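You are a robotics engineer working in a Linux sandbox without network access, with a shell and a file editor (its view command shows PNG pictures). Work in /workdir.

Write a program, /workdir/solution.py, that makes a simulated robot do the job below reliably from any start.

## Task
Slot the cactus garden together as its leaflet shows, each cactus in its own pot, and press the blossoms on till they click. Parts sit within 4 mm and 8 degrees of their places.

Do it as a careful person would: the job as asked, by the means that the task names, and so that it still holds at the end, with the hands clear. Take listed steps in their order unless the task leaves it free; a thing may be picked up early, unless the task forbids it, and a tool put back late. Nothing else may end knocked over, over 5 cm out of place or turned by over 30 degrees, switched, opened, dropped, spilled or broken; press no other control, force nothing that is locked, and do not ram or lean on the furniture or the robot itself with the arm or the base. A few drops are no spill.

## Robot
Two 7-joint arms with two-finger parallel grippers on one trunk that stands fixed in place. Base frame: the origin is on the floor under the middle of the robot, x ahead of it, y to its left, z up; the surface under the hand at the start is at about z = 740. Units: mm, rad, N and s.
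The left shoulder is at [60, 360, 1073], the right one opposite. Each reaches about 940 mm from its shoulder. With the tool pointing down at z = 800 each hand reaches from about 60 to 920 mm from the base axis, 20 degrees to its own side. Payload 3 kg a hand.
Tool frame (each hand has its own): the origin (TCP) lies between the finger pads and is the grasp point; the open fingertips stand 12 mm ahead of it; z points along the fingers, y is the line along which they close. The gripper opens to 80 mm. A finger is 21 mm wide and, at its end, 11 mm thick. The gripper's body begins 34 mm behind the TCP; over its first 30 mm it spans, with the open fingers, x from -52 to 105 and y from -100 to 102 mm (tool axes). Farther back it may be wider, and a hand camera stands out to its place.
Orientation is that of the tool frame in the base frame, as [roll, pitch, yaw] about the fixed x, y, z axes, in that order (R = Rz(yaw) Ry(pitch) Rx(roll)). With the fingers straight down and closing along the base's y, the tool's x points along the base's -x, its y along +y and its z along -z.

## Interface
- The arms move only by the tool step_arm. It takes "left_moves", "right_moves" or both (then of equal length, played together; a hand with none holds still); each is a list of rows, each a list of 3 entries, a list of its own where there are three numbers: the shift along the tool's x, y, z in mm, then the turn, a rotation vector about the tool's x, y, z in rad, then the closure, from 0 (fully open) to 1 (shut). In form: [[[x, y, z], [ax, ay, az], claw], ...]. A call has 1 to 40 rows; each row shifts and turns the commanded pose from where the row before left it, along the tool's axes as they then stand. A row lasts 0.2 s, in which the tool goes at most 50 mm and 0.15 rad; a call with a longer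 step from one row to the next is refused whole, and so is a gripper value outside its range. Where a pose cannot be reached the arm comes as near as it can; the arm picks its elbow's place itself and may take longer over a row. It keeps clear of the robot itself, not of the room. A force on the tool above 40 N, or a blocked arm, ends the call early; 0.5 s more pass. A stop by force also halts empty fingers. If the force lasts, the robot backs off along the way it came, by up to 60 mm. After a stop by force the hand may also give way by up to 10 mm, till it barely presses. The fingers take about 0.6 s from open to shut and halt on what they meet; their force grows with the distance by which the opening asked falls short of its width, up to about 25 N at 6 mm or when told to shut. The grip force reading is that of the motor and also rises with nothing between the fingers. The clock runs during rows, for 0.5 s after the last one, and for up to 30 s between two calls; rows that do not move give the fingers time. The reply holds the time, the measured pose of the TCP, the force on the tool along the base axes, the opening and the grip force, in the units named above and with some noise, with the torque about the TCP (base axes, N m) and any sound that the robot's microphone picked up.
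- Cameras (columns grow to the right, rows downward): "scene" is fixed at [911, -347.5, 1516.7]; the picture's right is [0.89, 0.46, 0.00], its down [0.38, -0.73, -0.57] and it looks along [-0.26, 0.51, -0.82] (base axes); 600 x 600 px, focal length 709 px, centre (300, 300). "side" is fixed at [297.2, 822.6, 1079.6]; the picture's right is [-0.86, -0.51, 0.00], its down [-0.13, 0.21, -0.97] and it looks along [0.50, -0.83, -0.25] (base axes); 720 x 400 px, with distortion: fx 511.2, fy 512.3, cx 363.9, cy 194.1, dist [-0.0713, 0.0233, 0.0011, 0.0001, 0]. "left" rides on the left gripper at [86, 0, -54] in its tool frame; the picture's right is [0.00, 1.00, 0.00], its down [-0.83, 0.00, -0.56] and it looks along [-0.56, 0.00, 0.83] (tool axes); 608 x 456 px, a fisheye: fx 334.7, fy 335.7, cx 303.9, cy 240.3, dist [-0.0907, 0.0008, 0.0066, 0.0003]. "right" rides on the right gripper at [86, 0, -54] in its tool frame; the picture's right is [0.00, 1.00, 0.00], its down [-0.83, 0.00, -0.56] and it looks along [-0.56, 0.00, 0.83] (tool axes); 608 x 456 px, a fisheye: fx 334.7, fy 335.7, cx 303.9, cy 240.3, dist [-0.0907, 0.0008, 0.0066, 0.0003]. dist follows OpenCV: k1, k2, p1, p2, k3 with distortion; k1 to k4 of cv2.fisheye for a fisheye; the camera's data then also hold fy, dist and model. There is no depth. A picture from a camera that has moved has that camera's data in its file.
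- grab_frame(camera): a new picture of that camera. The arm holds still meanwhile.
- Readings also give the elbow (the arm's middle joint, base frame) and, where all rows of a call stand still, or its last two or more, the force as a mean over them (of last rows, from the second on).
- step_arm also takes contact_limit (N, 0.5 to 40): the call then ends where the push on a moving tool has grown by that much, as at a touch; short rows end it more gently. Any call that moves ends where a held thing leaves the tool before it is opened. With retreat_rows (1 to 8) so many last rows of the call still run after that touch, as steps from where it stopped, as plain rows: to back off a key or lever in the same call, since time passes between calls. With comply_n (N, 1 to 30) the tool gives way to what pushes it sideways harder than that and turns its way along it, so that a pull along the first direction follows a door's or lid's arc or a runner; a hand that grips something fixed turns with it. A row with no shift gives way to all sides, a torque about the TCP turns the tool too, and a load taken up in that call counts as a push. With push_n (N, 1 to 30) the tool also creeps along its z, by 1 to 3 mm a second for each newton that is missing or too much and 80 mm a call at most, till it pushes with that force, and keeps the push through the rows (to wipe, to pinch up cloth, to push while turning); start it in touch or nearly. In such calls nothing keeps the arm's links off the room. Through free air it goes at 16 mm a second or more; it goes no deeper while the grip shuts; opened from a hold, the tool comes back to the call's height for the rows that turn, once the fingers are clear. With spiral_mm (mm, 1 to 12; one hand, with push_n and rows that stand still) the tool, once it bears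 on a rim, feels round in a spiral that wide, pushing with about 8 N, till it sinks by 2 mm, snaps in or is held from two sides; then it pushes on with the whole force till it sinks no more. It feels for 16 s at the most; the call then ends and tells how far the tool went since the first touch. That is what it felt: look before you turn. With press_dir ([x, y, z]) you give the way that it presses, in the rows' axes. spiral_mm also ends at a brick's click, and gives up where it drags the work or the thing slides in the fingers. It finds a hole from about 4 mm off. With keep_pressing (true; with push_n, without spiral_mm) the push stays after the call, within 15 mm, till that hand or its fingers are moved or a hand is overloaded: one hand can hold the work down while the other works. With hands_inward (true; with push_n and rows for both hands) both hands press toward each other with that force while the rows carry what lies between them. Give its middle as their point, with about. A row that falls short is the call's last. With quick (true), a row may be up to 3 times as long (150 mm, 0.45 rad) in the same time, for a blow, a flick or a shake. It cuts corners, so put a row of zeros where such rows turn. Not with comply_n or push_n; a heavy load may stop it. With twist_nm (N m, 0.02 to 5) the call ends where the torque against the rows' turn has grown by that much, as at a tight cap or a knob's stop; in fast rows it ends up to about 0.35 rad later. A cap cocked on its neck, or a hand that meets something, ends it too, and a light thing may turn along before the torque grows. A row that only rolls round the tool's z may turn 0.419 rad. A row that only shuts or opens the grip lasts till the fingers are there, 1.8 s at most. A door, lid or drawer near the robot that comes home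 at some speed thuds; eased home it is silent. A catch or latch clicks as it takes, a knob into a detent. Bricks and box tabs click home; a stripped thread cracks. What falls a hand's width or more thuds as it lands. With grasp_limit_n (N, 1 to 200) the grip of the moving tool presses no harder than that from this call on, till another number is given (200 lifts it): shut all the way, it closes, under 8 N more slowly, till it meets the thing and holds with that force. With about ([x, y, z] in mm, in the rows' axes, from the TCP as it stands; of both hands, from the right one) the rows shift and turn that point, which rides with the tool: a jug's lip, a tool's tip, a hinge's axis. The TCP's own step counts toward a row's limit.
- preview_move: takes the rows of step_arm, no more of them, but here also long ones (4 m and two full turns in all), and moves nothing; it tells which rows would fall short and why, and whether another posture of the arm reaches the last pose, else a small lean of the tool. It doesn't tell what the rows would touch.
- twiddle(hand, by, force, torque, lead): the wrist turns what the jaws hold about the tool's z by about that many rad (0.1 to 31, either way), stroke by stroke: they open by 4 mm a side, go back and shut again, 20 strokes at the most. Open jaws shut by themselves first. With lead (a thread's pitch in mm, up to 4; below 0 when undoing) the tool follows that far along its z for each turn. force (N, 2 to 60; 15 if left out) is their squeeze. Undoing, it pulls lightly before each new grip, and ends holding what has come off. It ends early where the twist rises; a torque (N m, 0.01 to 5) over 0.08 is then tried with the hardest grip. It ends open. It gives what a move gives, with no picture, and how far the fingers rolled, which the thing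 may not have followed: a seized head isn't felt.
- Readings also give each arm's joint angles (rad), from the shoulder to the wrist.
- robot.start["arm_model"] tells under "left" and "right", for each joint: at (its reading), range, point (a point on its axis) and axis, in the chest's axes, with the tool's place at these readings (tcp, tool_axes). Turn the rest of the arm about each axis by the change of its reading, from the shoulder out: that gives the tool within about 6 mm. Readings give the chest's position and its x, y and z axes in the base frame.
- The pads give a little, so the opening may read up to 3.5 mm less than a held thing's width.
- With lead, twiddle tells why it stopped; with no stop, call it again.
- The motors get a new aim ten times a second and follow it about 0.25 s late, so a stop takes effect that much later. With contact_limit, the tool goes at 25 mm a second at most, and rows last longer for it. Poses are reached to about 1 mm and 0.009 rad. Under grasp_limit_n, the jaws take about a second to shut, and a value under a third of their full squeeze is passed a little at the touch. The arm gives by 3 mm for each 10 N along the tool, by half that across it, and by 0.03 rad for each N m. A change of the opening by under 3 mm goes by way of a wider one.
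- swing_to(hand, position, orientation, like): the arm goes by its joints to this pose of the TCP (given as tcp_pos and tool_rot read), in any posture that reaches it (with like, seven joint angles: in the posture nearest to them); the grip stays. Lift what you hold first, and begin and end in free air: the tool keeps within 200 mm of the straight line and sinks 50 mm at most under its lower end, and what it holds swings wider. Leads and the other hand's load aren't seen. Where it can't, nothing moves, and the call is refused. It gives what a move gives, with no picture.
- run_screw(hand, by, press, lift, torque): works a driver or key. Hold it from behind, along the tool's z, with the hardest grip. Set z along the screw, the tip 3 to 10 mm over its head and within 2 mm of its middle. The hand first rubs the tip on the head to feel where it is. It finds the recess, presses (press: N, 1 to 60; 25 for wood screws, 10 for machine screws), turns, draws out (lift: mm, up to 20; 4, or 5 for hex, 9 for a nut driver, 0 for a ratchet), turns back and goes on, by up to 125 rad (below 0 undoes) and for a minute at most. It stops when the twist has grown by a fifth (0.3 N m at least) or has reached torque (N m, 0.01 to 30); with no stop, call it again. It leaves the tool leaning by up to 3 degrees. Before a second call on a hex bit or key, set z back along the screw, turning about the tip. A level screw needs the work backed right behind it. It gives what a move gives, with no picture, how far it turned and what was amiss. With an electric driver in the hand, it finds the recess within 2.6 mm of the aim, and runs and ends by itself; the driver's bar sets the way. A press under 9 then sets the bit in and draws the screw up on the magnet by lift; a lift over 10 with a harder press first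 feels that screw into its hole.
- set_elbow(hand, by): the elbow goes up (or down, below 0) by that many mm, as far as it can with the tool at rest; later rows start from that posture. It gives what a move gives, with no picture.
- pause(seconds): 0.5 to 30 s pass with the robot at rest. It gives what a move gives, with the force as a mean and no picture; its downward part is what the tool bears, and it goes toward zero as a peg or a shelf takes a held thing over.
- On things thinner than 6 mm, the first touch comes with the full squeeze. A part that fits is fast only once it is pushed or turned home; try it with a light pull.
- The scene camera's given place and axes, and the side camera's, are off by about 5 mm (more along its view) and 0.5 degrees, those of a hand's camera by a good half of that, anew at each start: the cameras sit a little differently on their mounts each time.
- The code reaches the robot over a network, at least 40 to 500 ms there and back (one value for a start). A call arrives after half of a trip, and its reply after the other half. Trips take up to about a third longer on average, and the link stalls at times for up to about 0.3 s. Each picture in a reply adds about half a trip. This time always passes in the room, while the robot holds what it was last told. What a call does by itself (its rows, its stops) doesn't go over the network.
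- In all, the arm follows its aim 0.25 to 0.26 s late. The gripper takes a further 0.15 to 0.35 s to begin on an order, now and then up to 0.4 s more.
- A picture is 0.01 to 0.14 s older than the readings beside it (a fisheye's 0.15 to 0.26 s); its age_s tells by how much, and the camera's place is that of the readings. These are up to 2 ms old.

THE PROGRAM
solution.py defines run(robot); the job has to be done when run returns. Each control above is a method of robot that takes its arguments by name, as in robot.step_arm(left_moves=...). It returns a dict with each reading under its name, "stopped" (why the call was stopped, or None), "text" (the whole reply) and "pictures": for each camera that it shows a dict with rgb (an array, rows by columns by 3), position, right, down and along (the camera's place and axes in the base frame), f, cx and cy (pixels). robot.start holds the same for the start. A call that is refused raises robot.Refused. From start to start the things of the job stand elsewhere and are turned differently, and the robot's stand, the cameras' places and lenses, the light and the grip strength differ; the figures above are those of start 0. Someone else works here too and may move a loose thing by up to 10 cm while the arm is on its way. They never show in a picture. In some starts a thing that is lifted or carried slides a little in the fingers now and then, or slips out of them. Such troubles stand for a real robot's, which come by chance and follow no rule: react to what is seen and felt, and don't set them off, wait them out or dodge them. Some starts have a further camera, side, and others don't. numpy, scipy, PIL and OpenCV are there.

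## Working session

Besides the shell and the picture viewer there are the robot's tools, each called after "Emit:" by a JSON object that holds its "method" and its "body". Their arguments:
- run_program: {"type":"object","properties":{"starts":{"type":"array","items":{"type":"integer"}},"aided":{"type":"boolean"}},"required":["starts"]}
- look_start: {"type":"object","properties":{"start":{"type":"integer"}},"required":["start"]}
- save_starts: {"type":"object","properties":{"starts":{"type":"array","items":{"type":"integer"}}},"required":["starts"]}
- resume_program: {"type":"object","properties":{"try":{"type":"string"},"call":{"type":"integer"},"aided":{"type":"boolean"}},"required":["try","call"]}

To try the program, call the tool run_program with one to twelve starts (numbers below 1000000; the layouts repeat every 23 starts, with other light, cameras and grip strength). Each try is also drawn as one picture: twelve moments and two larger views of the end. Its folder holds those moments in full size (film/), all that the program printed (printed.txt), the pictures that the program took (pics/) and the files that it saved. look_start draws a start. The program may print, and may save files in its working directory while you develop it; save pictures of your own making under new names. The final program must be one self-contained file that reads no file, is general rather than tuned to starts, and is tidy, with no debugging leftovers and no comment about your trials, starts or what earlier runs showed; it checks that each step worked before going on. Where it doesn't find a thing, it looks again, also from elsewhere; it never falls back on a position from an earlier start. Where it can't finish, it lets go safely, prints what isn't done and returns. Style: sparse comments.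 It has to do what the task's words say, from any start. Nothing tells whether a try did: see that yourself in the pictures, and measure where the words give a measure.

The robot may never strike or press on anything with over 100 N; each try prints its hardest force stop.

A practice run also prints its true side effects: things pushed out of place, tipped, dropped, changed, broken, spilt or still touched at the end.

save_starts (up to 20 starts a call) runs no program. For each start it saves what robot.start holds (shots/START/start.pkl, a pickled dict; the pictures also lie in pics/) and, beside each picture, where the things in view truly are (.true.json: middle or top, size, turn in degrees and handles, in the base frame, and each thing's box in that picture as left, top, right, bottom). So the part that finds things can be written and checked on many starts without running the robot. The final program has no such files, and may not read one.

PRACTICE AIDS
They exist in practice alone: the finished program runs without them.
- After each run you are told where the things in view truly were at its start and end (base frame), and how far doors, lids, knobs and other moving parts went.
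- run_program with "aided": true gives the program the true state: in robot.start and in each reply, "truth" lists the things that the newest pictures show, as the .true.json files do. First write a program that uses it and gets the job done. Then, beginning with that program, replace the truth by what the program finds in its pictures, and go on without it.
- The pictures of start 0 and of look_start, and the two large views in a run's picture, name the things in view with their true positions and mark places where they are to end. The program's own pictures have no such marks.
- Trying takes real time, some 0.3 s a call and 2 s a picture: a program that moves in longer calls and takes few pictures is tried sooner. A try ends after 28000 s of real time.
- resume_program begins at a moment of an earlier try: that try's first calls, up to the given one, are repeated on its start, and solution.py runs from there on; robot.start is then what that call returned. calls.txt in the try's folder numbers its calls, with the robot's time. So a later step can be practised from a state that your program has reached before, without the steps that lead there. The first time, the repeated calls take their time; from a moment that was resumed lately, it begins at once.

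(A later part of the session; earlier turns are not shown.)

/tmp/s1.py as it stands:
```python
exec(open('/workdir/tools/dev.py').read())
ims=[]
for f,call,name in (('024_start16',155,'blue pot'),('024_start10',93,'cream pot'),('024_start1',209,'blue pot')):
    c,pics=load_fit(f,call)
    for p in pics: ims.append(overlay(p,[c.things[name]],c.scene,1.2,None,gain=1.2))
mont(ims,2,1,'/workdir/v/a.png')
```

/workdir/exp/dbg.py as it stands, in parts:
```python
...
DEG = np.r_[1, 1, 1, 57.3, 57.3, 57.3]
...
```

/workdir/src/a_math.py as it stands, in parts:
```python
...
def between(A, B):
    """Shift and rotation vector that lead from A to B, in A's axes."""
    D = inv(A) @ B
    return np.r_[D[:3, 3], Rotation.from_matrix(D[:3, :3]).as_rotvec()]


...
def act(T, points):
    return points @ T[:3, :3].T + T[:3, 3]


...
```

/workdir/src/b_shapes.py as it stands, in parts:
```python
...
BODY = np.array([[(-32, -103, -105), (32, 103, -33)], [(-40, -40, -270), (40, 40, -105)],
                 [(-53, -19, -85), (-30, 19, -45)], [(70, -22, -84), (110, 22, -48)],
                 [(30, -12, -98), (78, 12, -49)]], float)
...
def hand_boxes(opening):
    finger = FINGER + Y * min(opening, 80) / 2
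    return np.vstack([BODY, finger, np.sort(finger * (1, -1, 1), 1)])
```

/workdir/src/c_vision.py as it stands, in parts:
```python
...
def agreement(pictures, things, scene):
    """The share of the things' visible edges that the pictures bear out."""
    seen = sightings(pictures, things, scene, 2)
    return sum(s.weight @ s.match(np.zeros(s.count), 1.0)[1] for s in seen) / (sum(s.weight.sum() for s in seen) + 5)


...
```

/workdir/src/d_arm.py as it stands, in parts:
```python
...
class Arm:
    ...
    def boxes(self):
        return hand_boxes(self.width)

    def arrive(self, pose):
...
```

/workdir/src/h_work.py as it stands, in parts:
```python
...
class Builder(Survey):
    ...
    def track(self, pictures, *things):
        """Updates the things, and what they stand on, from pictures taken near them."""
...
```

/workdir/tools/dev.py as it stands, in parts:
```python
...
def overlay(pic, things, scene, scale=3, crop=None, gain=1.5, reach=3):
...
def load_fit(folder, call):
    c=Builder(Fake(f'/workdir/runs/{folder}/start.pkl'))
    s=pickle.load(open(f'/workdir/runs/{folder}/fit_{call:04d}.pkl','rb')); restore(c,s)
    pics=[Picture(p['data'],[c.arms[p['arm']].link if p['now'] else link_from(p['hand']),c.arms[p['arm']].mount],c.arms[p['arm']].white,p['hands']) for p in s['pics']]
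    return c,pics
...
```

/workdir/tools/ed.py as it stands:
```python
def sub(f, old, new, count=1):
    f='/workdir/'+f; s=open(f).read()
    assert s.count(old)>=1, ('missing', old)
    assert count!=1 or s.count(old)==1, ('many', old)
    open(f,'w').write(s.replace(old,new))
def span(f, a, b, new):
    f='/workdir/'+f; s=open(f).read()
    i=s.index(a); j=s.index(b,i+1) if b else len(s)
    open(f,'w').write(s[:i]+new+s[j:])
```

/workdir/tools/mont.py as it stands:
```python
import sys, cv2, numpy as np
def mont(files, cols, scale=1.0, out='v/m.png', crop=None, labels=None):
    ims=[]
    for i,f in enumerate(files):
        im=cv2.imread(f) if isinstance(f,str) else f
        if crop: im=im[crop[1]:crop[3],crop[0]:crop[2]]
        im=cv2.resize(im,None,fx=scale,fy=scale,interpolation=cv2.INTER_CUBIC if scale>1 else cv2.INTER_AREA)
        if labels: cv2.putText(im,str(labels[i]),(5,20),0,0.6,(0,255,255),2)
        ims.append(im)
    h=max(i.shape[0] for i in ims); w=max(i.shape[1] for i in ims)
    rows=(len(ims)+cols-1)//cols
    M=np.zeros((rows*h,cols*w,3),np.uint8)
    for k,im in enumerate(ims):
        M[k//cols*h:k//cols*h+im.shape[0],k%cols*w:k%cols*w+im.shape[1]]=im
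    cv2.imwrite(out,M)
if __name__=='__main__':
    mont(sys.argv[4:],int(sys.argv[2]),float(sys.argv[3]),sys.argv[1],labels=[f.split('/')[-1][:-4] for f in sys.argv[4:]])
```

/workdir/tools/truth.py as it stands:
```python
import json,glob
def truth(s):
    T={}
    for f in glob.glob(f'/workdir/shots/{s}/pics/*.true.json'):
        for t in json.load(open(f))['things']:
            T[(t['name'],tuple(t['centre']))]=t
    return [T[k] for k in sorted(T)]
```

View /workdir/v/a.png

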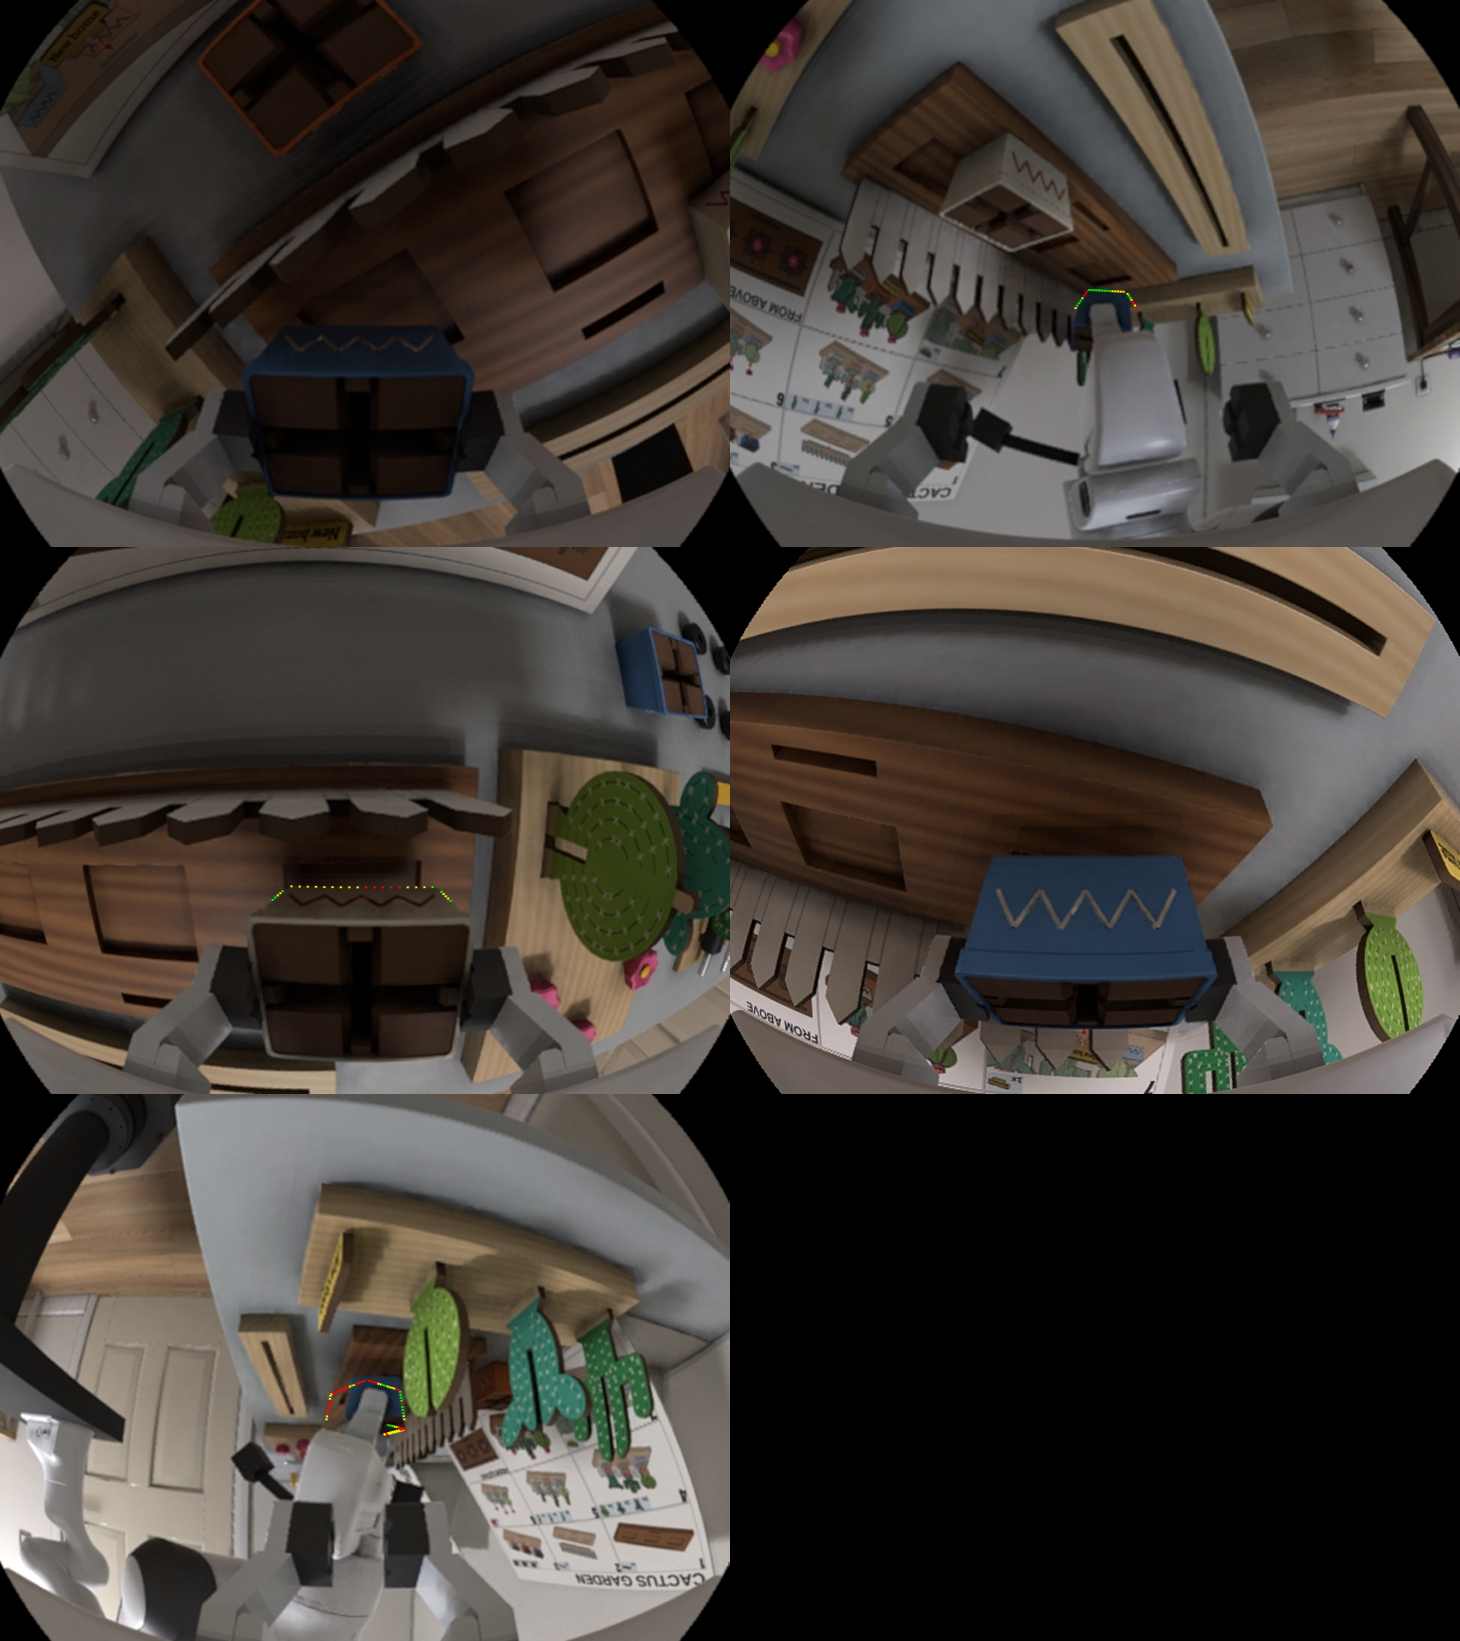

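```bash
cd /workdir; export OMP_NUM_THREADS=1 OPENBLAS_NUM_THREADS=1; cat > /tmp/p.py <<'EOF'
exec(open('/workdir/tools/ed.py').read())
sub('src/d_arm.py','''        return hand_boxes(self.width)
''','''        """What of the hand blocks a camera's sight; the bracket doesn't."""
        return hand_boxes(self.width)[:-1]
''')
sub('src/b_shapes.py','np.vstack([BODY, finger, np.sort(finger * (1, -1, 1), 1)])','np.vstack([finger, np.sort(finger * (1, -1, 1), 1), BODY])')
sub('tools/dev.py',"p['hands']) for p in s['pics']]","[(T, b if len(b) < 13 else np.delete(b, 4, 0)) for T, b in p['hands']]) for p in s['pics']]")
EOF
python3 /tmp/p.py; python3 /tmp/s1.py;  for s in 2 5 22; do echo "=== $s"; grep -v -E '^(leaflet|base \[|  File|    |Traceback|$)' runs/024_start$s/log.txt | cut -c1-170 | awk '!seen[$0]++' | head -62; done
```

```text
=== 2
find pegged paddle [0.24, 0.21, 0.12] [ 776.52 -256.43  744.03]
find pegged paddle [0.37, 0.14] [ 776.28 -251.61  743.27]
#36 surveyed t=65 cpu=24
blue pot r w67 t45 y-44 e0/0 r8,9 s31,7 c34 @[-36  68]/0
  agree [0.4]
  agree [0.]
  look for blue pot 0.5
TROUBLE the blue pot was not where it had been
#51 trouble t=102 cpu=34
blue pot r w67 t45 y-44 e0/0 r7,9 s31,7 c34 @[-36  68]/0
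  look for blue pot 0.46
#66 trouble t=127 cpu=42
  look for blue pot 0.49
#81 trouble t=152 cpu=50
  agree [0.39]
#96 trouble t=178 cpu=59
  look for blue pot 0.48
#111 trouble t=204 cpu=68
blue pot r w67 t45 y-44 e0/0 r5,6 s31,6 c34 @[-36  68]/0
#126 trouble t=231 cpu=77
blue pot r w67 t45 y-44 e0/0 r7,9 s32,7 c34 @[-36  68]/0
#141 trouble t=256 cpu=85
  look for blue pot 0.52
#156 trouble t=281 cpu=93
#171 trouble t=306 cpu=101
#186 trouble t=331 cpu=108
<run_path>.Lost: too many tries with the blue pot
=== 5
find pegged paddle [0.38, 0.18, 0.14] [ 780.97 -186.41  744.36]
#30 surveyed t=46 cpu=27
blue pot l w67 t37 y-37 e0/0 r6,14 s24,5 c22 @[-36  82]/0
  agree [0.47]
  agree [0.64]
 pick [-0.59 -0.14 -0.23 -0.15  0.15  0.11] [0.48, 0.64]
 width 66.6 67.86 [ 0.   0.4 -0.6]
 in hand 66.6 [-0.97  0.35 -0.65  0.13  0.04 -0.3 ] [0.61 0.61 0.61 0.17 0.15]
  then l w67 t38 y-37 e0/0 r30,14 s28,5 c10 @[-36  82]/0
  agree [0.56 0.72]
 slip [-0.31 -0.16  0.67  0.67  2.22  0.45] off [ 1.68 -0.18 19.62 -0.81 -2.33  0.01] True
  agree [0.57 0.73]
 slip [ 0.01 -0.17  0.25  0.85  2.21  0.52] off [ 0.32  0.3   5.61  0.19 -0.15  0.18] True
#54 hover blue pot t=121 cpu=36
 insert [0. 0.] -0.2 True 
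  agree [0.56]
 placed [ 0.07 -0.88  0.25 -0.01  0.01  0.05]
blue pot l w53 t0 y179 e0/0 r16,9 s51,49 c1
cream pot l w0 t25 y30 e0/0 r17,17 s26,38 c10 SLIDE [-15  53]
  agree [0.46]
  agree [0.57]
 pick [-0.11 -0.2  -0.25 -0.42  0.05  0.21] [0.46, 0.57]
 touch [-0.91 -0.69 -0.47]
  agree [0.6]
 slid [-0.04  1.5   0.42 -0.01  0.02  0.34] 
cream pot l w53 t0 y0 e0/0 r16,8 s11,25 c4
orange pot l w56 t14 y-172 e0/0 r3,14 s4,37 c21 @[-36 -14]/0
  agree [0.5]
  agree [0.59]
 pick [-0.04 -0.02  0.27 -0.13  0.   -0.39] [0.49, 0.59]
 width 51.7 56.28 [-0.2  0.5 -0.3]
 in hand 51.7 [-0.05  0.05 -1.24 -0.39 -0.91  7.12] [0.52 0.52 0.43 0.28 0.26]
  then l w52 t14 y-179 e0/0 r17,16 s10,37 c9 @[-36 -14]/0
  wide orange pot 0.47 0.51 [-0.16  0.04 -0.02 -0.    0.77 -0.25]
  agree [0.6  0.65]
 slip [-0.1   0.03 -0.44 -0.35  2.39 -0.41] off [-2.12 -0.37 20.09  0.43  2.38  0.65] True
  agree [0.44 0.6 ]
 slip [-0.01  0.04 -0.33  0.35  1.23  0.32] off [ 0.87 -1.34  4.1  -0.48 -1.12 -1.29] True
#96 hover orange pot t=200 cpu=53
 insert [0. 0.] -0.91 True 
  agree [0.61]
 placed [ 0.1   0.99  0.32 -0.    0.01  0.59]
orange pot l w53 t0 y0 e0/0 r15,3 s50,44 c1
blue pot l w53 t0 y-179 e0/0 r15,9 s51,49 c1
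cream pot l w53 t0 y0 e0/0 r16,2 s11,26 c4
fence l w5 t0 y-89 e0/0 r21,16 s55,28 c0
  wide fence 0.52 0.57 [-0.72  0.15  1.89 -0.71  0.87  0.13]
  wide fence 0.48 0.53 [ 0.22 -2.22 -1.71  0.72 -0.18  0.08]
 pick [-0.34  0.68  0.17  0.11  0.04  0.05] [0.59, 0.56]
 width 4.3 5.0 [-0.2 -0.5 -0.4]
  then l w5 t0 y-89 e0/0 r30,16 s60,28 c0
  agree [0.58 0.62]
 slip [-1.1   0.36  0.51 -0.03 -0.01 -0.03] off [-0.24 -0.01 29.63  0.05 -0.    0.09] True
  agree [0.57 0.56]
 slip [-1.05  0.28  0.18  0.04 -0.13  0.01] off [ 0.49 -0.92 19.2   1.9  -0.17 -0.03] True
#129 hover fence t=255 cpu=59
 insert [0. 0.] 0.44 True 
  agree [0.52]
 placed [ 0.05 -0.38 -0.11 -0.32 -0.25  0.1 ]
#135 fence done t=263 cpu=59
blue pot l w53 t0 y0 e0/0 r15,9 s51,51 c1
  agree [0.62]
=== 22
find pegged paddle [0.39, 0.2, 0.15] [ 730.2  -246.12  744.14]
#30 surveyed t=46 cpu=22
blue pot r w53 t0 y175 e0/0 r10,8 s3,9 c8
cream pot r w53 t14 y175 e0/0 r6,13 s12,44 c13 @[-36 -68]/0
  agree [0.49]
  agree [0.69]
 pick [-0.1  -0.07  0.2  -0.02 -0.29 -0.01] [0.48, 0.69]
 width 52.0 53.0 [-0.4  0.2  0. ]
 in hand 52.0 [ 0.62  0.3   0.02  0.35 -0.51  0.49] [0.51 0.35 0.31 0.3  0.26]
  then r w53 t14 y175 e0/0 r30,13 s17,45 c9 @[-36 -68]/0
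  agree [0.59 0.66]
 slip [ 0.28  0.09  0.28  0.51 -0.5   0.27] off [-0.16 -0.47 19.39 -0.15 -0.37 -0.66] True
  agree [0.61 0.68]
 slip [ 0.37  0.22  0.1   0.36 -0.72  0.02] off [ 1.23 -0.28  5.73 -0.05 -0.25  0.62] True
#52 hover cream pot t=108 cpu=30
 insert [0. 0.] -0.02 True 
  agree [0.71]
 placed [-2.18  0.37  0.33 -0.01  0.04 -0.35]
cream pot r w53 t0 y175 e0/0 r16,9 s54,50 c1
orange pot NONE
blue pot r w53 t0 y175 e0/0 r21,8 s3,9 c8
fence r w5 t0 y85 e0/0 r21,20 s61,20 c0
  agree [0.54]
  wide fence 0.31 0.42 [  2.27 -10.65   0.33   0.03  -1.3   -0.21]
  agree [0.4]
 pick [-0.25  0.34 -0.39  0.06 -0.22  0.05] [0.55, 0.54]
 width 4.8 5.0 [0.  0.2 0.9]
  then r w5 t0 y85 e0/0 r30,20 s63,20 c0
  agree [0.49 0.63]
 slip [0.15 0.02 0.18 0.07 0.   0.19] off [-0.17 -0.35 30.13  0.22 -0.11 -0.33] True
  agree [0.49 0.53]
 slip [ 0.14  0.13  0.07  0.1  -0.06  0.09] off [-0.01 -0.09 18.32  2.1  -0.2   0.1 ] True
#83 hover fence t=166 cpu=42
 insert [0. 0.] 0.38 True 
  agree [0.51]
 placed [ 0.15  0.14 -0.07  0.11 -0.2   0.04]
#89 fence done t=174 cpu=42
blue pot r w53 t0 y175 e0/0 r8,9 s3,10 c7
  agree [0.55]
 pick [-0.36  0.38  0.16  0.29  0.3  -0.  ] [0.56, 0.56]
 width 52.0 53.0 [-0.9  0.1  0.8]
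 in hand 52.0 [-1.01 -0.24 -2.29 -0.06  0.12 -0.77] [0.64 0.56 0.55 0.32 0.29]
  then r w53 t0 y-3 e0/0 r30,9 s9,10 c1
  agree [0.66 0.58]
 slip [ 0.4  -0.07 -0.7  -0.3  -0.13 -0.64] off [ 0.47  0.36 26.52 -0.21  0.29  0.89] True
  agree [0.72 0.62]
 slip [ 0.36 -0.06 -0.77 -0.31  0.2  -0.82] off [ 1.23 -0.01 11.76 -0.12 -0.32  0.2 ] True
#113 hover blue pot t=213 cpu=48
 insert [0. 0.] -0.85 True 
  agree [0.61]
 placed [-0.11  0.1   0.11 -0.02 -0.41 -0.36]
#119 blue pot done t=220 cpu=49
cream pot r w53 t0 y176 e0/0 r16,9 s53,49 c1
  agree [0.68]
 pick [ 0.31  0.77 -0.42 -0.37  0.06 -0.23] [0.6, 0.67]
 width 52.1 53.0 [ 0.   0.2 -0.7]
 in hand 52.1 [ 1.6   0.44 -0.31  0.41  0.21  0.11] [0.65 0.65 0.65 0.31 0.3 ]
  then r w53 t0 y-4 e0/0 r30,8 s59,50 c1
  agree [0.79 0.6 ]
 slip [ 0.14 -0.   -0.04  0.03 -0.62  0.18] off [ 0.57 -0.27 26.15  0.21 -0.67 -0.18] True
  agree [0.76 0.6 ]
 slip [ 0.17  0.01 -0.45  0.09  0.54  0.07] off [-1.22  0.6  10.58  0.05  1.04 -0.07] True
```

View /workdir/v/a.png

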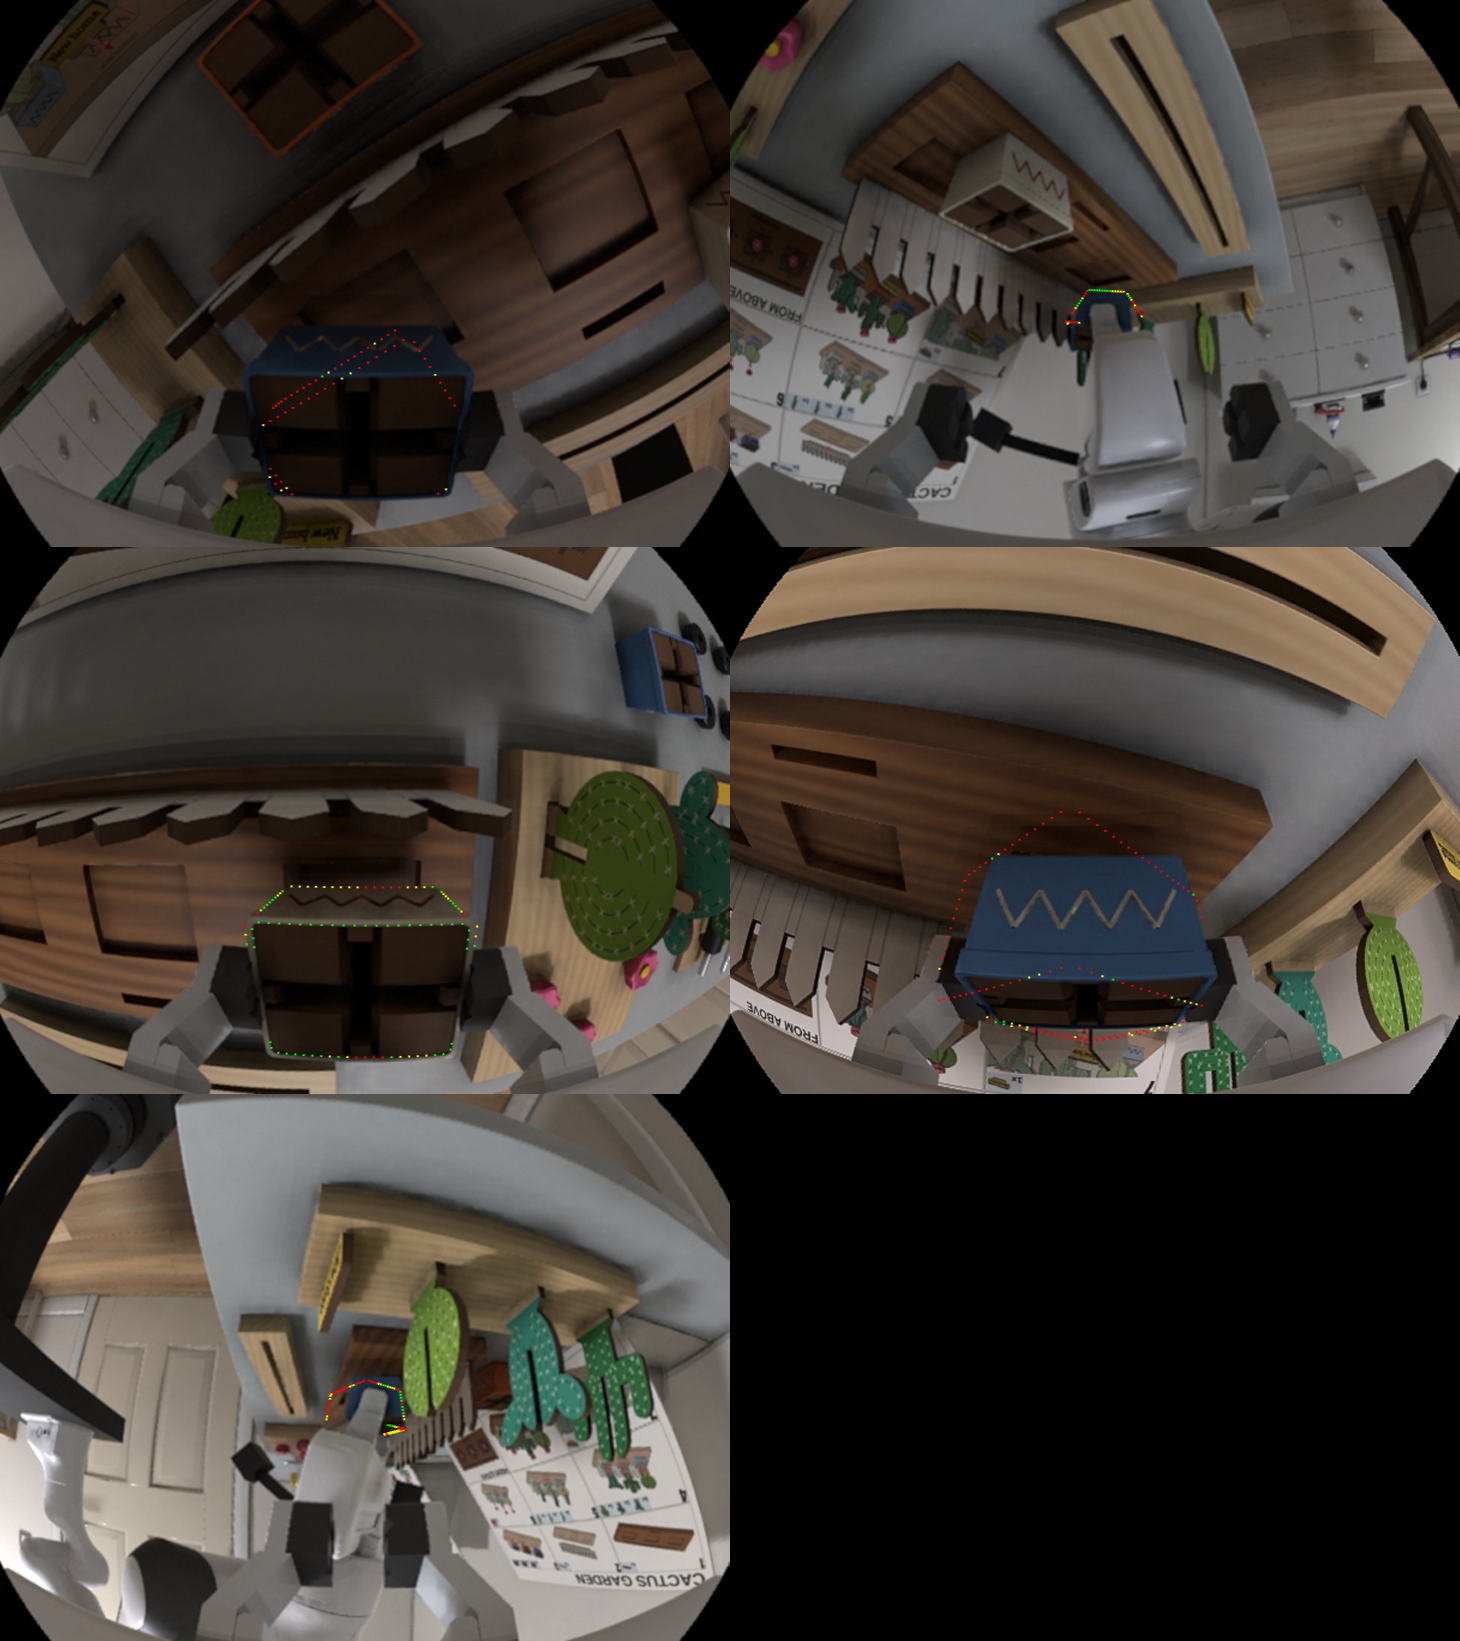

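```bash
cd /workdir; tail -22 runs/024_start5/log.txt | cut -c1-170; grep -A1 -E '^14[0-9] ' runs/024_start5/replies.txt | sed -e 's/right_tcp.*//' -e 's/left_joint.*left_elbow[^|]*//' | cut -c1-420; tail -5 runs/024_start5/moves.txt; echo; grep fence runs/024_start1/moves.txt; grep -n 'left the tool' runs/0*/replies.txt | cut -c1-60; ls runs/020_start19 | head -3; grep -B3 -A3 'left the tool' runs/020_start19/replies.txt | sed -e 's/right_tcp.*//' -e 's/left_joint.*left_elbow[^|]*//' | cut -c1-420
```

```text
    raise Trouble("the %s hand was stopped on its way: %s" % (self.side, self.reply["stopped"]))
<run_path>.Trouble: the left hand was stopped on its way: stopped (left hand): the held thing left the tool; the commanded pose is now the measured one

During handling of the above exception, another exception occurred:

Traceback (most recent call last):
  File "solution.py", line 1791, in run
    c.build()
    ~~~~~~~^^
  File "solution.py", line 1673, in build
    self.install(job)
    ~~~~~~~~~~~~^^^^^
  File "solution.py", line 1663, in install
    self.recover()
    ~~~~~~~~~~~~^^
  File "solution.py", line 1623, in recover
    self.check_hold(arm)
    ~~~~~~~~~~~~~~~^^^^^
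  File "solution.py", line 1614, in check_hold
    raise Lost("the %s has slipped out of the hand" % part.name)
<run_path>.Lost: the blue pot has slipped out of the hand

140 step_arm L n=1 {}
   t: 276.4 | left_tcp_pos: [645.8, 161.3, 853.5] | left_tool_rot: [-3.141, 0.451, 2.095] | left_force: [-0.1, 0.9, -0.5] | left_mean force: [-0.3, -0.16, 0.26] | left_torque: [0.01, -0.01, -0.04] | left_gripper_width: 62.6 | left_finger_force: 0.1 | | 
141 swing_to  n=0 {'hand': 'left', 'position': [669.2444692744331, 118.38755493590071, 839.8616285837676], 'orientation': [-3.1413036900099653, 0.0037302115249153722, -0.00454051683216905], 'like': [0.3552010406503076, 0.6274222486880686, 0.024652635516352148, 1.788156481177956, -0.020082934118495398, 0.7298404869465519, -2.75595567839196]}
   t: 279.0 | left_tcp_pos: [668.6, 118.5, 839.6] | left_tool_rot: [3.14, 0.003, -0.007] | left_force: [0.3, 0.3, -0.5] | left_torque: [0.0, 0.0, -0.01] | left_gripper_width: 62.6 | left_finger_force: 0.0 | | 
142 grab_frame  n=0 {'camera': 'left'}
   taken
143 step_arm L n=4 {}
   t: 281.4 | left_tcp_pos: [669.1, 118.8, 815.8] | left_tool_rot: [-3.139, -0.007, -0.006] | left_force: [-1.0, 0.2, 0.1] | left_mean force: [-0.13, -0.05, -0.32] | left_torque: [-0.01, -0.01, 0.0] | left_gripper_width: 62.6 | left_finger_force: 0.1 | | 
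144 step_arm L n=7 {'contact_limit': 6}
   t: 283.5 | left_tcp_pos: [670.7, 117.6, 784.7] | left_tool_rot: [-3.139, -0.007, -0.006] | left_force: [-0.4, 0.6, 0.0] | left_torque: [0.01, 0.03, -0.02] | left_gripper_width: 62.6 | left_finger_force: 0.0 | | 
145 step_arm L n=2 {}
   t: 284.6 | left_tcp_pos: [670.3, 116.5, 784.7] | left_tool_rot: [-3.139, -0.007, -0.006] | left_force: [-0.9, -0.1, -0.5] | left_torque: [0.01, -0.01, -0.01] | left_gripper_width: 62.6 | left_finger_force: 0.1 | | 
146 step_arm L n=1 {}
   t: 286.2 | left_tcp_pos: [670.3, 116.6, 784.8] | left_tool_rot: [-3.139, -0.007, -0.006] | left_force: [-0.5, -0.4, -0.8] | left_mean force: [-0.1, -0.02, 0.01] | left_torque: [0.0, 0.02, -0.05] | left_gripper_width: 52.0 | left_finger_force: 40.5 | | 
147 step_arm L n=6 {'contact_limit': 10}
   t: 288.1 | left_tcp_pos: [669.4, 118.2, 808.9] | left_tool_rot: [-3.139, -0.007, -0.006] | left_force: [-1.1, -0.3, -0.3] | left_torque: [-0.01, -0.01, -0.04] | left_gripper_width: 52.0 | left_finger_force: 41.3 | | 
148 step_arm L n=4 {}
   t: 289.5 | left_tcp_pos: [667.6, 117.4, 833.9] | left_tool_rot: [-3.139, -0.007, -0.006] | left_force: [-0.6, -0.2, -0.6] | left_mean force: [-0.06, -0.03, 0.03] | left_torque: [0.01, -0.01, -0.03] | left_gripper_width: 52.0 | left_finger_force: 40.7 | | 
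149 grab_frame  n=0 {'camera': 'left'}
   taken
131 picket fence [749.0, 36.0, 780.0] yaw -90.0 tilt 0
138 slotted block [687.0, 290.0, 751.0] yaw -89.0 tilt 0
147 blue pot [669.0, 118.0, 797.0] yaw 90.0 tilt 0
148 blue pot [668.0, 118.0, 822.0] yaw 90.0 tilt 0
150 blue pot [705.0, 117.0, 769.0] yaw -88.0 tilt 8

1 picket fence [598.0, 62.0, 780.0] yaw -84.0 tilt 0 FIRST
2 fence block [598.0, 62.0, 748.0] yaw -84.0 tilt 0 FIRST
99 picket fence [598.0, 63.0, 791.0] yaw -84.0 tilt 0
100 picket fence [599.0, 63.0, 816.0] yaw -84.0 tilt 0
101 picket fence [598.0, 63.0, 836.0] yaw -84.0 tilt 0
102 picket fence [749.0, 34.0, 836.0] yaw -90.0 tilt 0
103 picket fence [749.0, 34.0, 796.0] yaw -90.0 tilt 0
107 picket fence [749.0, 35.0, 793.0] yaw -90.0 tilt 0
112 picket fence [749.0, 36.0, 790.0] yaw -91.0 tilt 1
123 picket fence [749.0, 36.0, 798.0] yaw -91.0 tilt 0
125 picket fence [749.0, 37.0, 829.0] yaw -90.0 tilt 1
126 picket fence [750.0, 34.0, 829.0] yaw 90.0 tilt 2
127 picket fence [750.0, 34.0, 798.0] yaw 90.0 tilt 2
131 picket fence [751.0, 34.0, 790.0] yaw 90.0 tilt 1
137 picket fence [748.0, 33.0, 790.0] yaw 90.0 tilt 1
140 picket fence [749.0, 34.0, 787.0] yaw 90.0 tilt 1
147 picket fence [750.0, 33.0, 793.0] yaw 90.0 tilt 3
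149 picket fence [749.0, 32.0, 848.0] yaw 90.0 tilt 2
150 picket fence [747.0, 39.0, 849.0] yaw -90.0 tilt 1
151 picket fence [748.0, 38.0, 801.0] yaw -90.0 tilt 1
155 picket fence [751.0, 34.0, 799.0] yaw -90.0 tilt 3
160 picket fence [751.0, 32.0, 790.0] yaw -90.0 tilt 0
165 picket fence [751.0, 33.0, 787.0] yaw -90.0 tilt 0
166 picket fence [750.0, 34.0, 780.0] yaw -90.0 tilt 0
runs/020_start19/replies.txt:160:   t: 148.6 | left_tcp_pos:
runs/024_start5/replies.txt:300:   t: 295.7 | left_tcp_pos: 
calls.txt
film
film.png
79 swing_to  n=0 {'hand': 'left', 'position': [815.8471119148171, 179.3775250186169, 840.0], 'orientation': [-3.1326879461887325, 0.00044306275305272536, 2.9551516589989273], 'like': [0.24290774643522337, 1.034558029554846, -0.017129196859219736, 1.0475410171442636, 0.027069350718447762, 1.0588470448327731, 0.034466231155778626]}
   t: 147.7 | left_tcp_pos: [816.6, 178.4, 840.0] | left_tool_rot: [-3.134, -0.001, 2.956] | left_force: [0.7, -0.1, -0.3] | left_torque: [0.01, -0.01, 0.0] | left_gripper_width: 41.4 | left_finger_force: 0.0 | | 
80 swing_to  n=0 {'hand': 'left', 'position': [681.6111330025218, 44.16372572459092, 840.0], 'orientation': [3.1041279134176394, 0.00909255304548906, 2.9022224775295893], 'like': [0.49199571806921405, 0.737671135826763, -0.017888613191170764, 1.5902412693719332, -0.03647665426121488, 0.8141461964087234, 0.26460412060301497]}
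   t: 148.6 | left_tcp_pos: [815.6, 179.6, 839.5] | left_tool_rot: [-3.134, -0.001, 2.956] | left_force: [0.2, -1.0, -0.2] | left_torque: [0.0, -0.01, -0.01] | left_gripper_width: 0.2 | left_finger_force: 20.3 | | 
81 step_arm L n=1 {}
   t: 149.4 | left_tcp_pos: [815.7, 180.1, 839.6] | left_tool_rot: [-3.134, -0.001, 2.956] | left_force: [-1.1, -0.5, 0.4] | left_mean force: [0.04, 0.02, -0.07] | left_torque: [0.02, -0.04, 0.02] | left_gripper_width: 0.2 | left_finger_force: 20.0 | | 
82 swing_to  n=0 {'hand': 'left', 'position': [755.5978404884063, 264.18779185916225, 946.1045091205801], 'orientation': [3.141106162075989, 0.009091850189778317, 2.0579022767120163], 'like': [0.11525125730939426, 0.5914418959320162, 0.024771042786554818, 1.544874048182428, -0.007975261810258887, 0.9997336961659281, -0.9436197989949751]}
```

View /workdir/runs/024_start5/film.png

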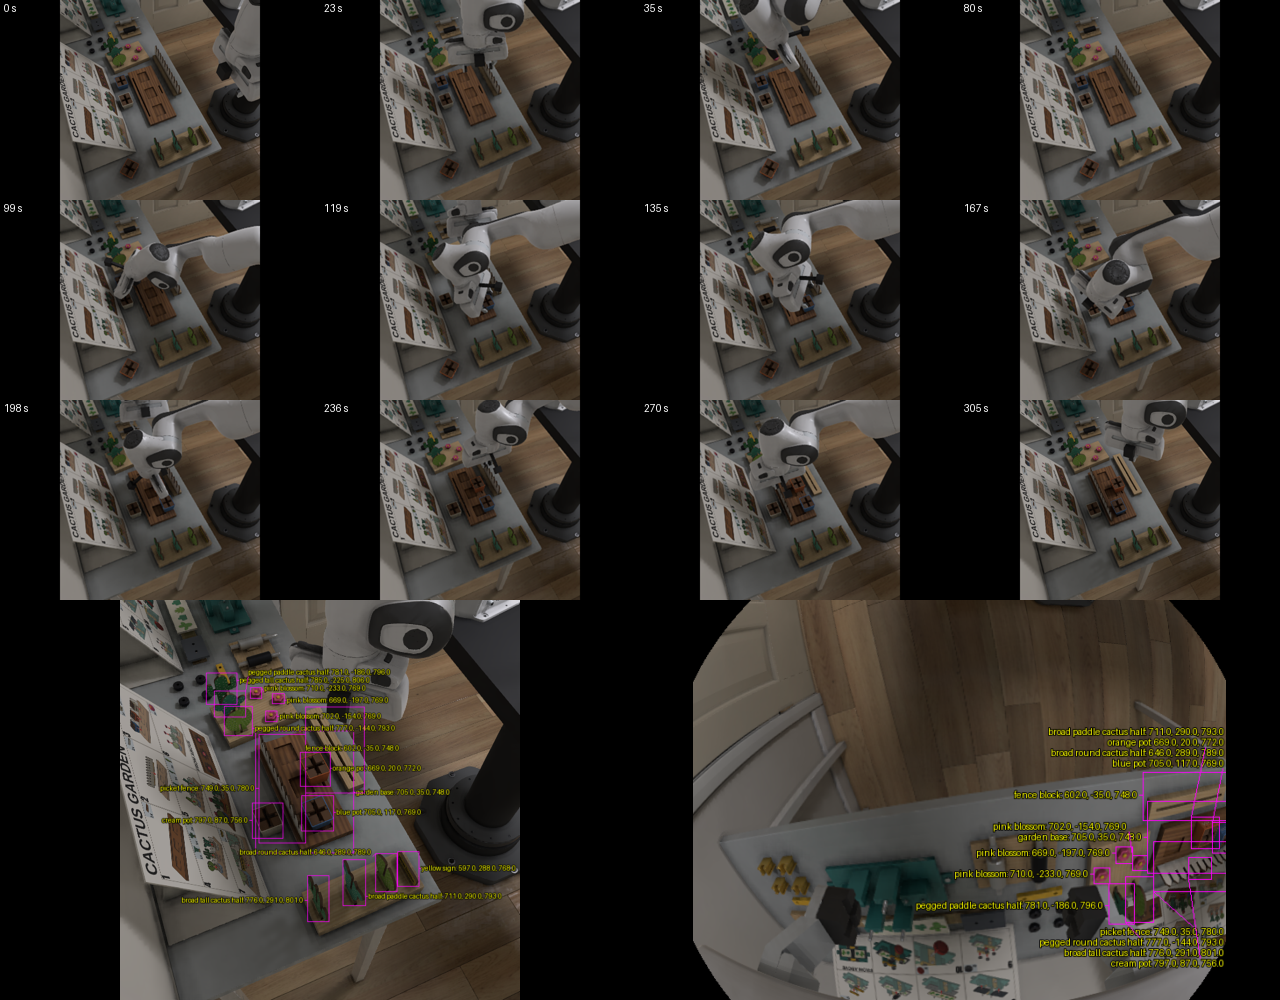

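```bash
cd /workdir; export OMP_NUM_THREADS=1 OPENBLAS_NUM_THREADS=1; grep -A1 -E '^15[01] ' runs/024_start5/replies.txt | sed -e 's/right_tcp.*chest axes[^|]*//' -e 's/left_joint.*left_elbow[^|]*//' | cut -c1-520; cat > /tmp/s1.py <<'EOF'
exec(open('/workdir/tools/dev.py').read())
def log(*a): print(*a)
def keep(*a): pass
ims=[]
for call in (106,109,130,133):
    c,pics=load_fit('024_start1',call); f=c.things['fence']; a=f.carrier
    print(call, 'was', between(np.eye(4),a.slip.pose)*DEG, act(f.pose,np.array([0,0,34])), [agreement([p],[f],c.scene) for p in pics])
    c.track(pics,f,c.things['base'])
    print(call, 'now', between(np.eye(4),a.slip.pose)*DEG, act(f.pose,np.array([0,0,34])), [agreement([p],[f],c.scene) for p in pics])
    if call in (106,109):
      for p in pics: ims.append(overlay(p,[f],c.scene,1.2,None,gain=1.2))
mont(ims,2,1,'/workdir/v/a.png')
EOF
python3 /tmp/s1.py;  grep -A1 -E '^(10[3-9]|11[0-3]) ' runs/024_start1/replies.txt | sed -e 's/right_tcp.*chest axes[^|]*//' -e 's/left_joint.*left_elbow[^|]*//' -e 's/left_torque[^|]*|//'| cut -c1-220
```

```text
150 swing_to  n=0 {'hand': 'left', 'position': [703.6216961921593, 122.74653928779712, 840.0], 'orientation': [-3.139960096570254, -0.006116840592918171, 3.1407853307647255], 'like': [0.3494375170985632, 0.7090955236648232, 0.004172391762039002, 1.6397404011400563, 0.0012899949834608154, 0.7979410886345675, 0.35090582914572854]}
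   t: 295.7 | left_tcp_pos: [703.2, 122.7, 839.3] | left_tool_rot: [3.14, -0.003, -3.139] | left_force: [-0.6, 1.1, 0.1] | left_torque: [0.04, 0.02, 0.03] | left_gripper_width: 0.2 | left_finger_force: 31.8 | | | stopped (left hand): the held thing left the tool; the commanded pose is now the measured one
151 step_arm L n=1 {}
   t: 296.5 | left_tcp_pos: [703.2, 122.7, 839.2] | left_tool_rot: [3.14, -0.003, -3.139] | left_force: [-1.0, -0.7, 0.0] | left_mean force: [-0.19, -0.29, -0.23] | left_torque: [-0.05, -0.01, 0.0] | left_gripper_width: 0.2 | left_finger_force: 31.7 | | 
106 was [-2.03  0.42  8.72 -0.3   2.24 -0.2 ] [750.02  33.13 801.98] [np.float64(0.30280737513825046), np.float64(0.5135311454433172)]
106 now [-2.78  0.52 10.32 -0.27  1.   -0.26] [750.15  32.18 800.42] [np.float64(0.3765635325590569), np.float64(0.5174841055270013)]
109 was [-2.48  0.48  9.16 -0.25  1.33 -0.24] [749.63  33.26 798.96] [np.float64(0.32494230622553033), np.float64(0.5290394339740735)]
109 now [-2.09  0.46 11.25 -0.37  0.53 -0.17] [749.66  33.54 796.78] [np.float64(0.37908612003222625), np.float64(0.5336411818688862)]
130 was [-2.08  0.88  8.51 -1.07 -0.2  -0.2 ] [748.8   35.65 811.65] [np.float64(0.38633407118257096), np.float64(0.14583528185677935)]
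  wide fence 0.31037407031273795 0.5779982348708547 [ 2.69 -0.34 12.73  0.83 -0.29  0.14]
130 now [ 0.43  0.87 21.36 -0.34 -0.52 -0.12] [748.94  33.53 798.84] [np.float64(0.43689986223246907), np.float64(0.5941030631118039)]
133 was [-4.48  0.54 11.36 -0.99 -3.23  0.05] [749.62  38.09 799.94] [np.float64(0.4415951989433152), np.float64(0.16404264307486627)]
  wide fence 0.3490221190063669 0.5663112445933499 [ 5.04 -0.28  9.28  0.97  1.11  0.02]
133 now [ 0.11  0.36 21.17 -0.06 -2.13  0.16] [750.06  32.94 790.22] [np.float64(0.5354951392477159), np.float64(0.5657519953119289)]
103 swing_to  n=0 {'hand': 'left', 'position': [749.1904985728028, 34.52625208407072, 819.7438958607546], 'orientation': [3.140715334303962, -0.0009851779131877514, 1.570683164609917], 'like': [0.4229194984020754, 1.0029
   t: 219.8 | left_tcp_pos: [749.7, 34.7, 820.5] | left_tool_rot: [3.138, -0.004, 1.574] | left_force: [0.5, 0.1, -0.8] |  left_gripper_width: 4.0 | left_finger_force: 39.1 | | 
104 swing_to  n=0 {'hand': 'right', 'position': [777.9009119952294, -120.67612643868014, 962.6470002835781], 'orientation': [-3.139075188977535, 0.24075074334375457, -1.3957211845715618], 'like': [0.25259927600556425, 0.
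   t: 223.3 | left_tcp_pos: [749.7, 34.8, 820.0] | left_tool_rot: [3.14, -0.004, 1.574] | left_force: [0.4, 0.1, 0.2] |  left_gripper_width: 4.0 | left_finger_force: 38.9 | | 
105 grab_frame  n=0 {'camera': 'left'}
   taken
106 grab_frame  n=0 {'camera': 'right'}
   taken
107 step_arm L n=3 {}
   t: 225.2 | left_tcp_pos: [748.8, 35.6, 817.5] | left_tool_rot: [-3.135, 0.005, 1.565] | left_force: [0.4, -0.5, -1.1] | left_mean force: [0.0, 0.14, -0.54] |  left_gripper_width: 4.0 | left_finger_force: 39.3 | | 
108 grab_frame  n=0 {'camera': 'left'}
   taken
109 grab_frame  n=0 {'camera': 'right'}
   taken
110 step_arm L n=3 {}
   t: 227.2 | left_tcp_pos: [748.3, 35.5, 814.1] | left_tool_rot: [-3.134, -0.009, 1.56] | left_force: [0.8, 0.3, -0.7] | left_mean force: [0.25, 0.24, -0.24] |  left_gripper_width: 4.0 | left_finger_force: 38.7 | | 
111 preview_move L n=2 {}
   every row is in reach
112 step_arm L n=20 {'contact_limit': 4}
   t: 229.1 | left_tcp_pos: [748.3, 35.5, 814.6] | left_tool_rot: [-3.133, -0.004, 1.561] | left_force: [0.5, 0.3, 1.4] |  left_gripper_width: 4.0 | left_finger_force: 39.0 | | | stopped in row 6 (left hand): the force o
113 step_arm L n=22 {'contact_limit': 4}
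   t: 231.1 | left_tcp_pos: [748.0, 37.8, 814.9] | left_tool_rot: [-3.131, -0.005, 1.558] | left_force: [-0.3, 1.3, 0.3] |  left_gripper_width: 4.0 | left_finger_force: 39.2 | | | stopped in row 7 (left hand): the force 
```

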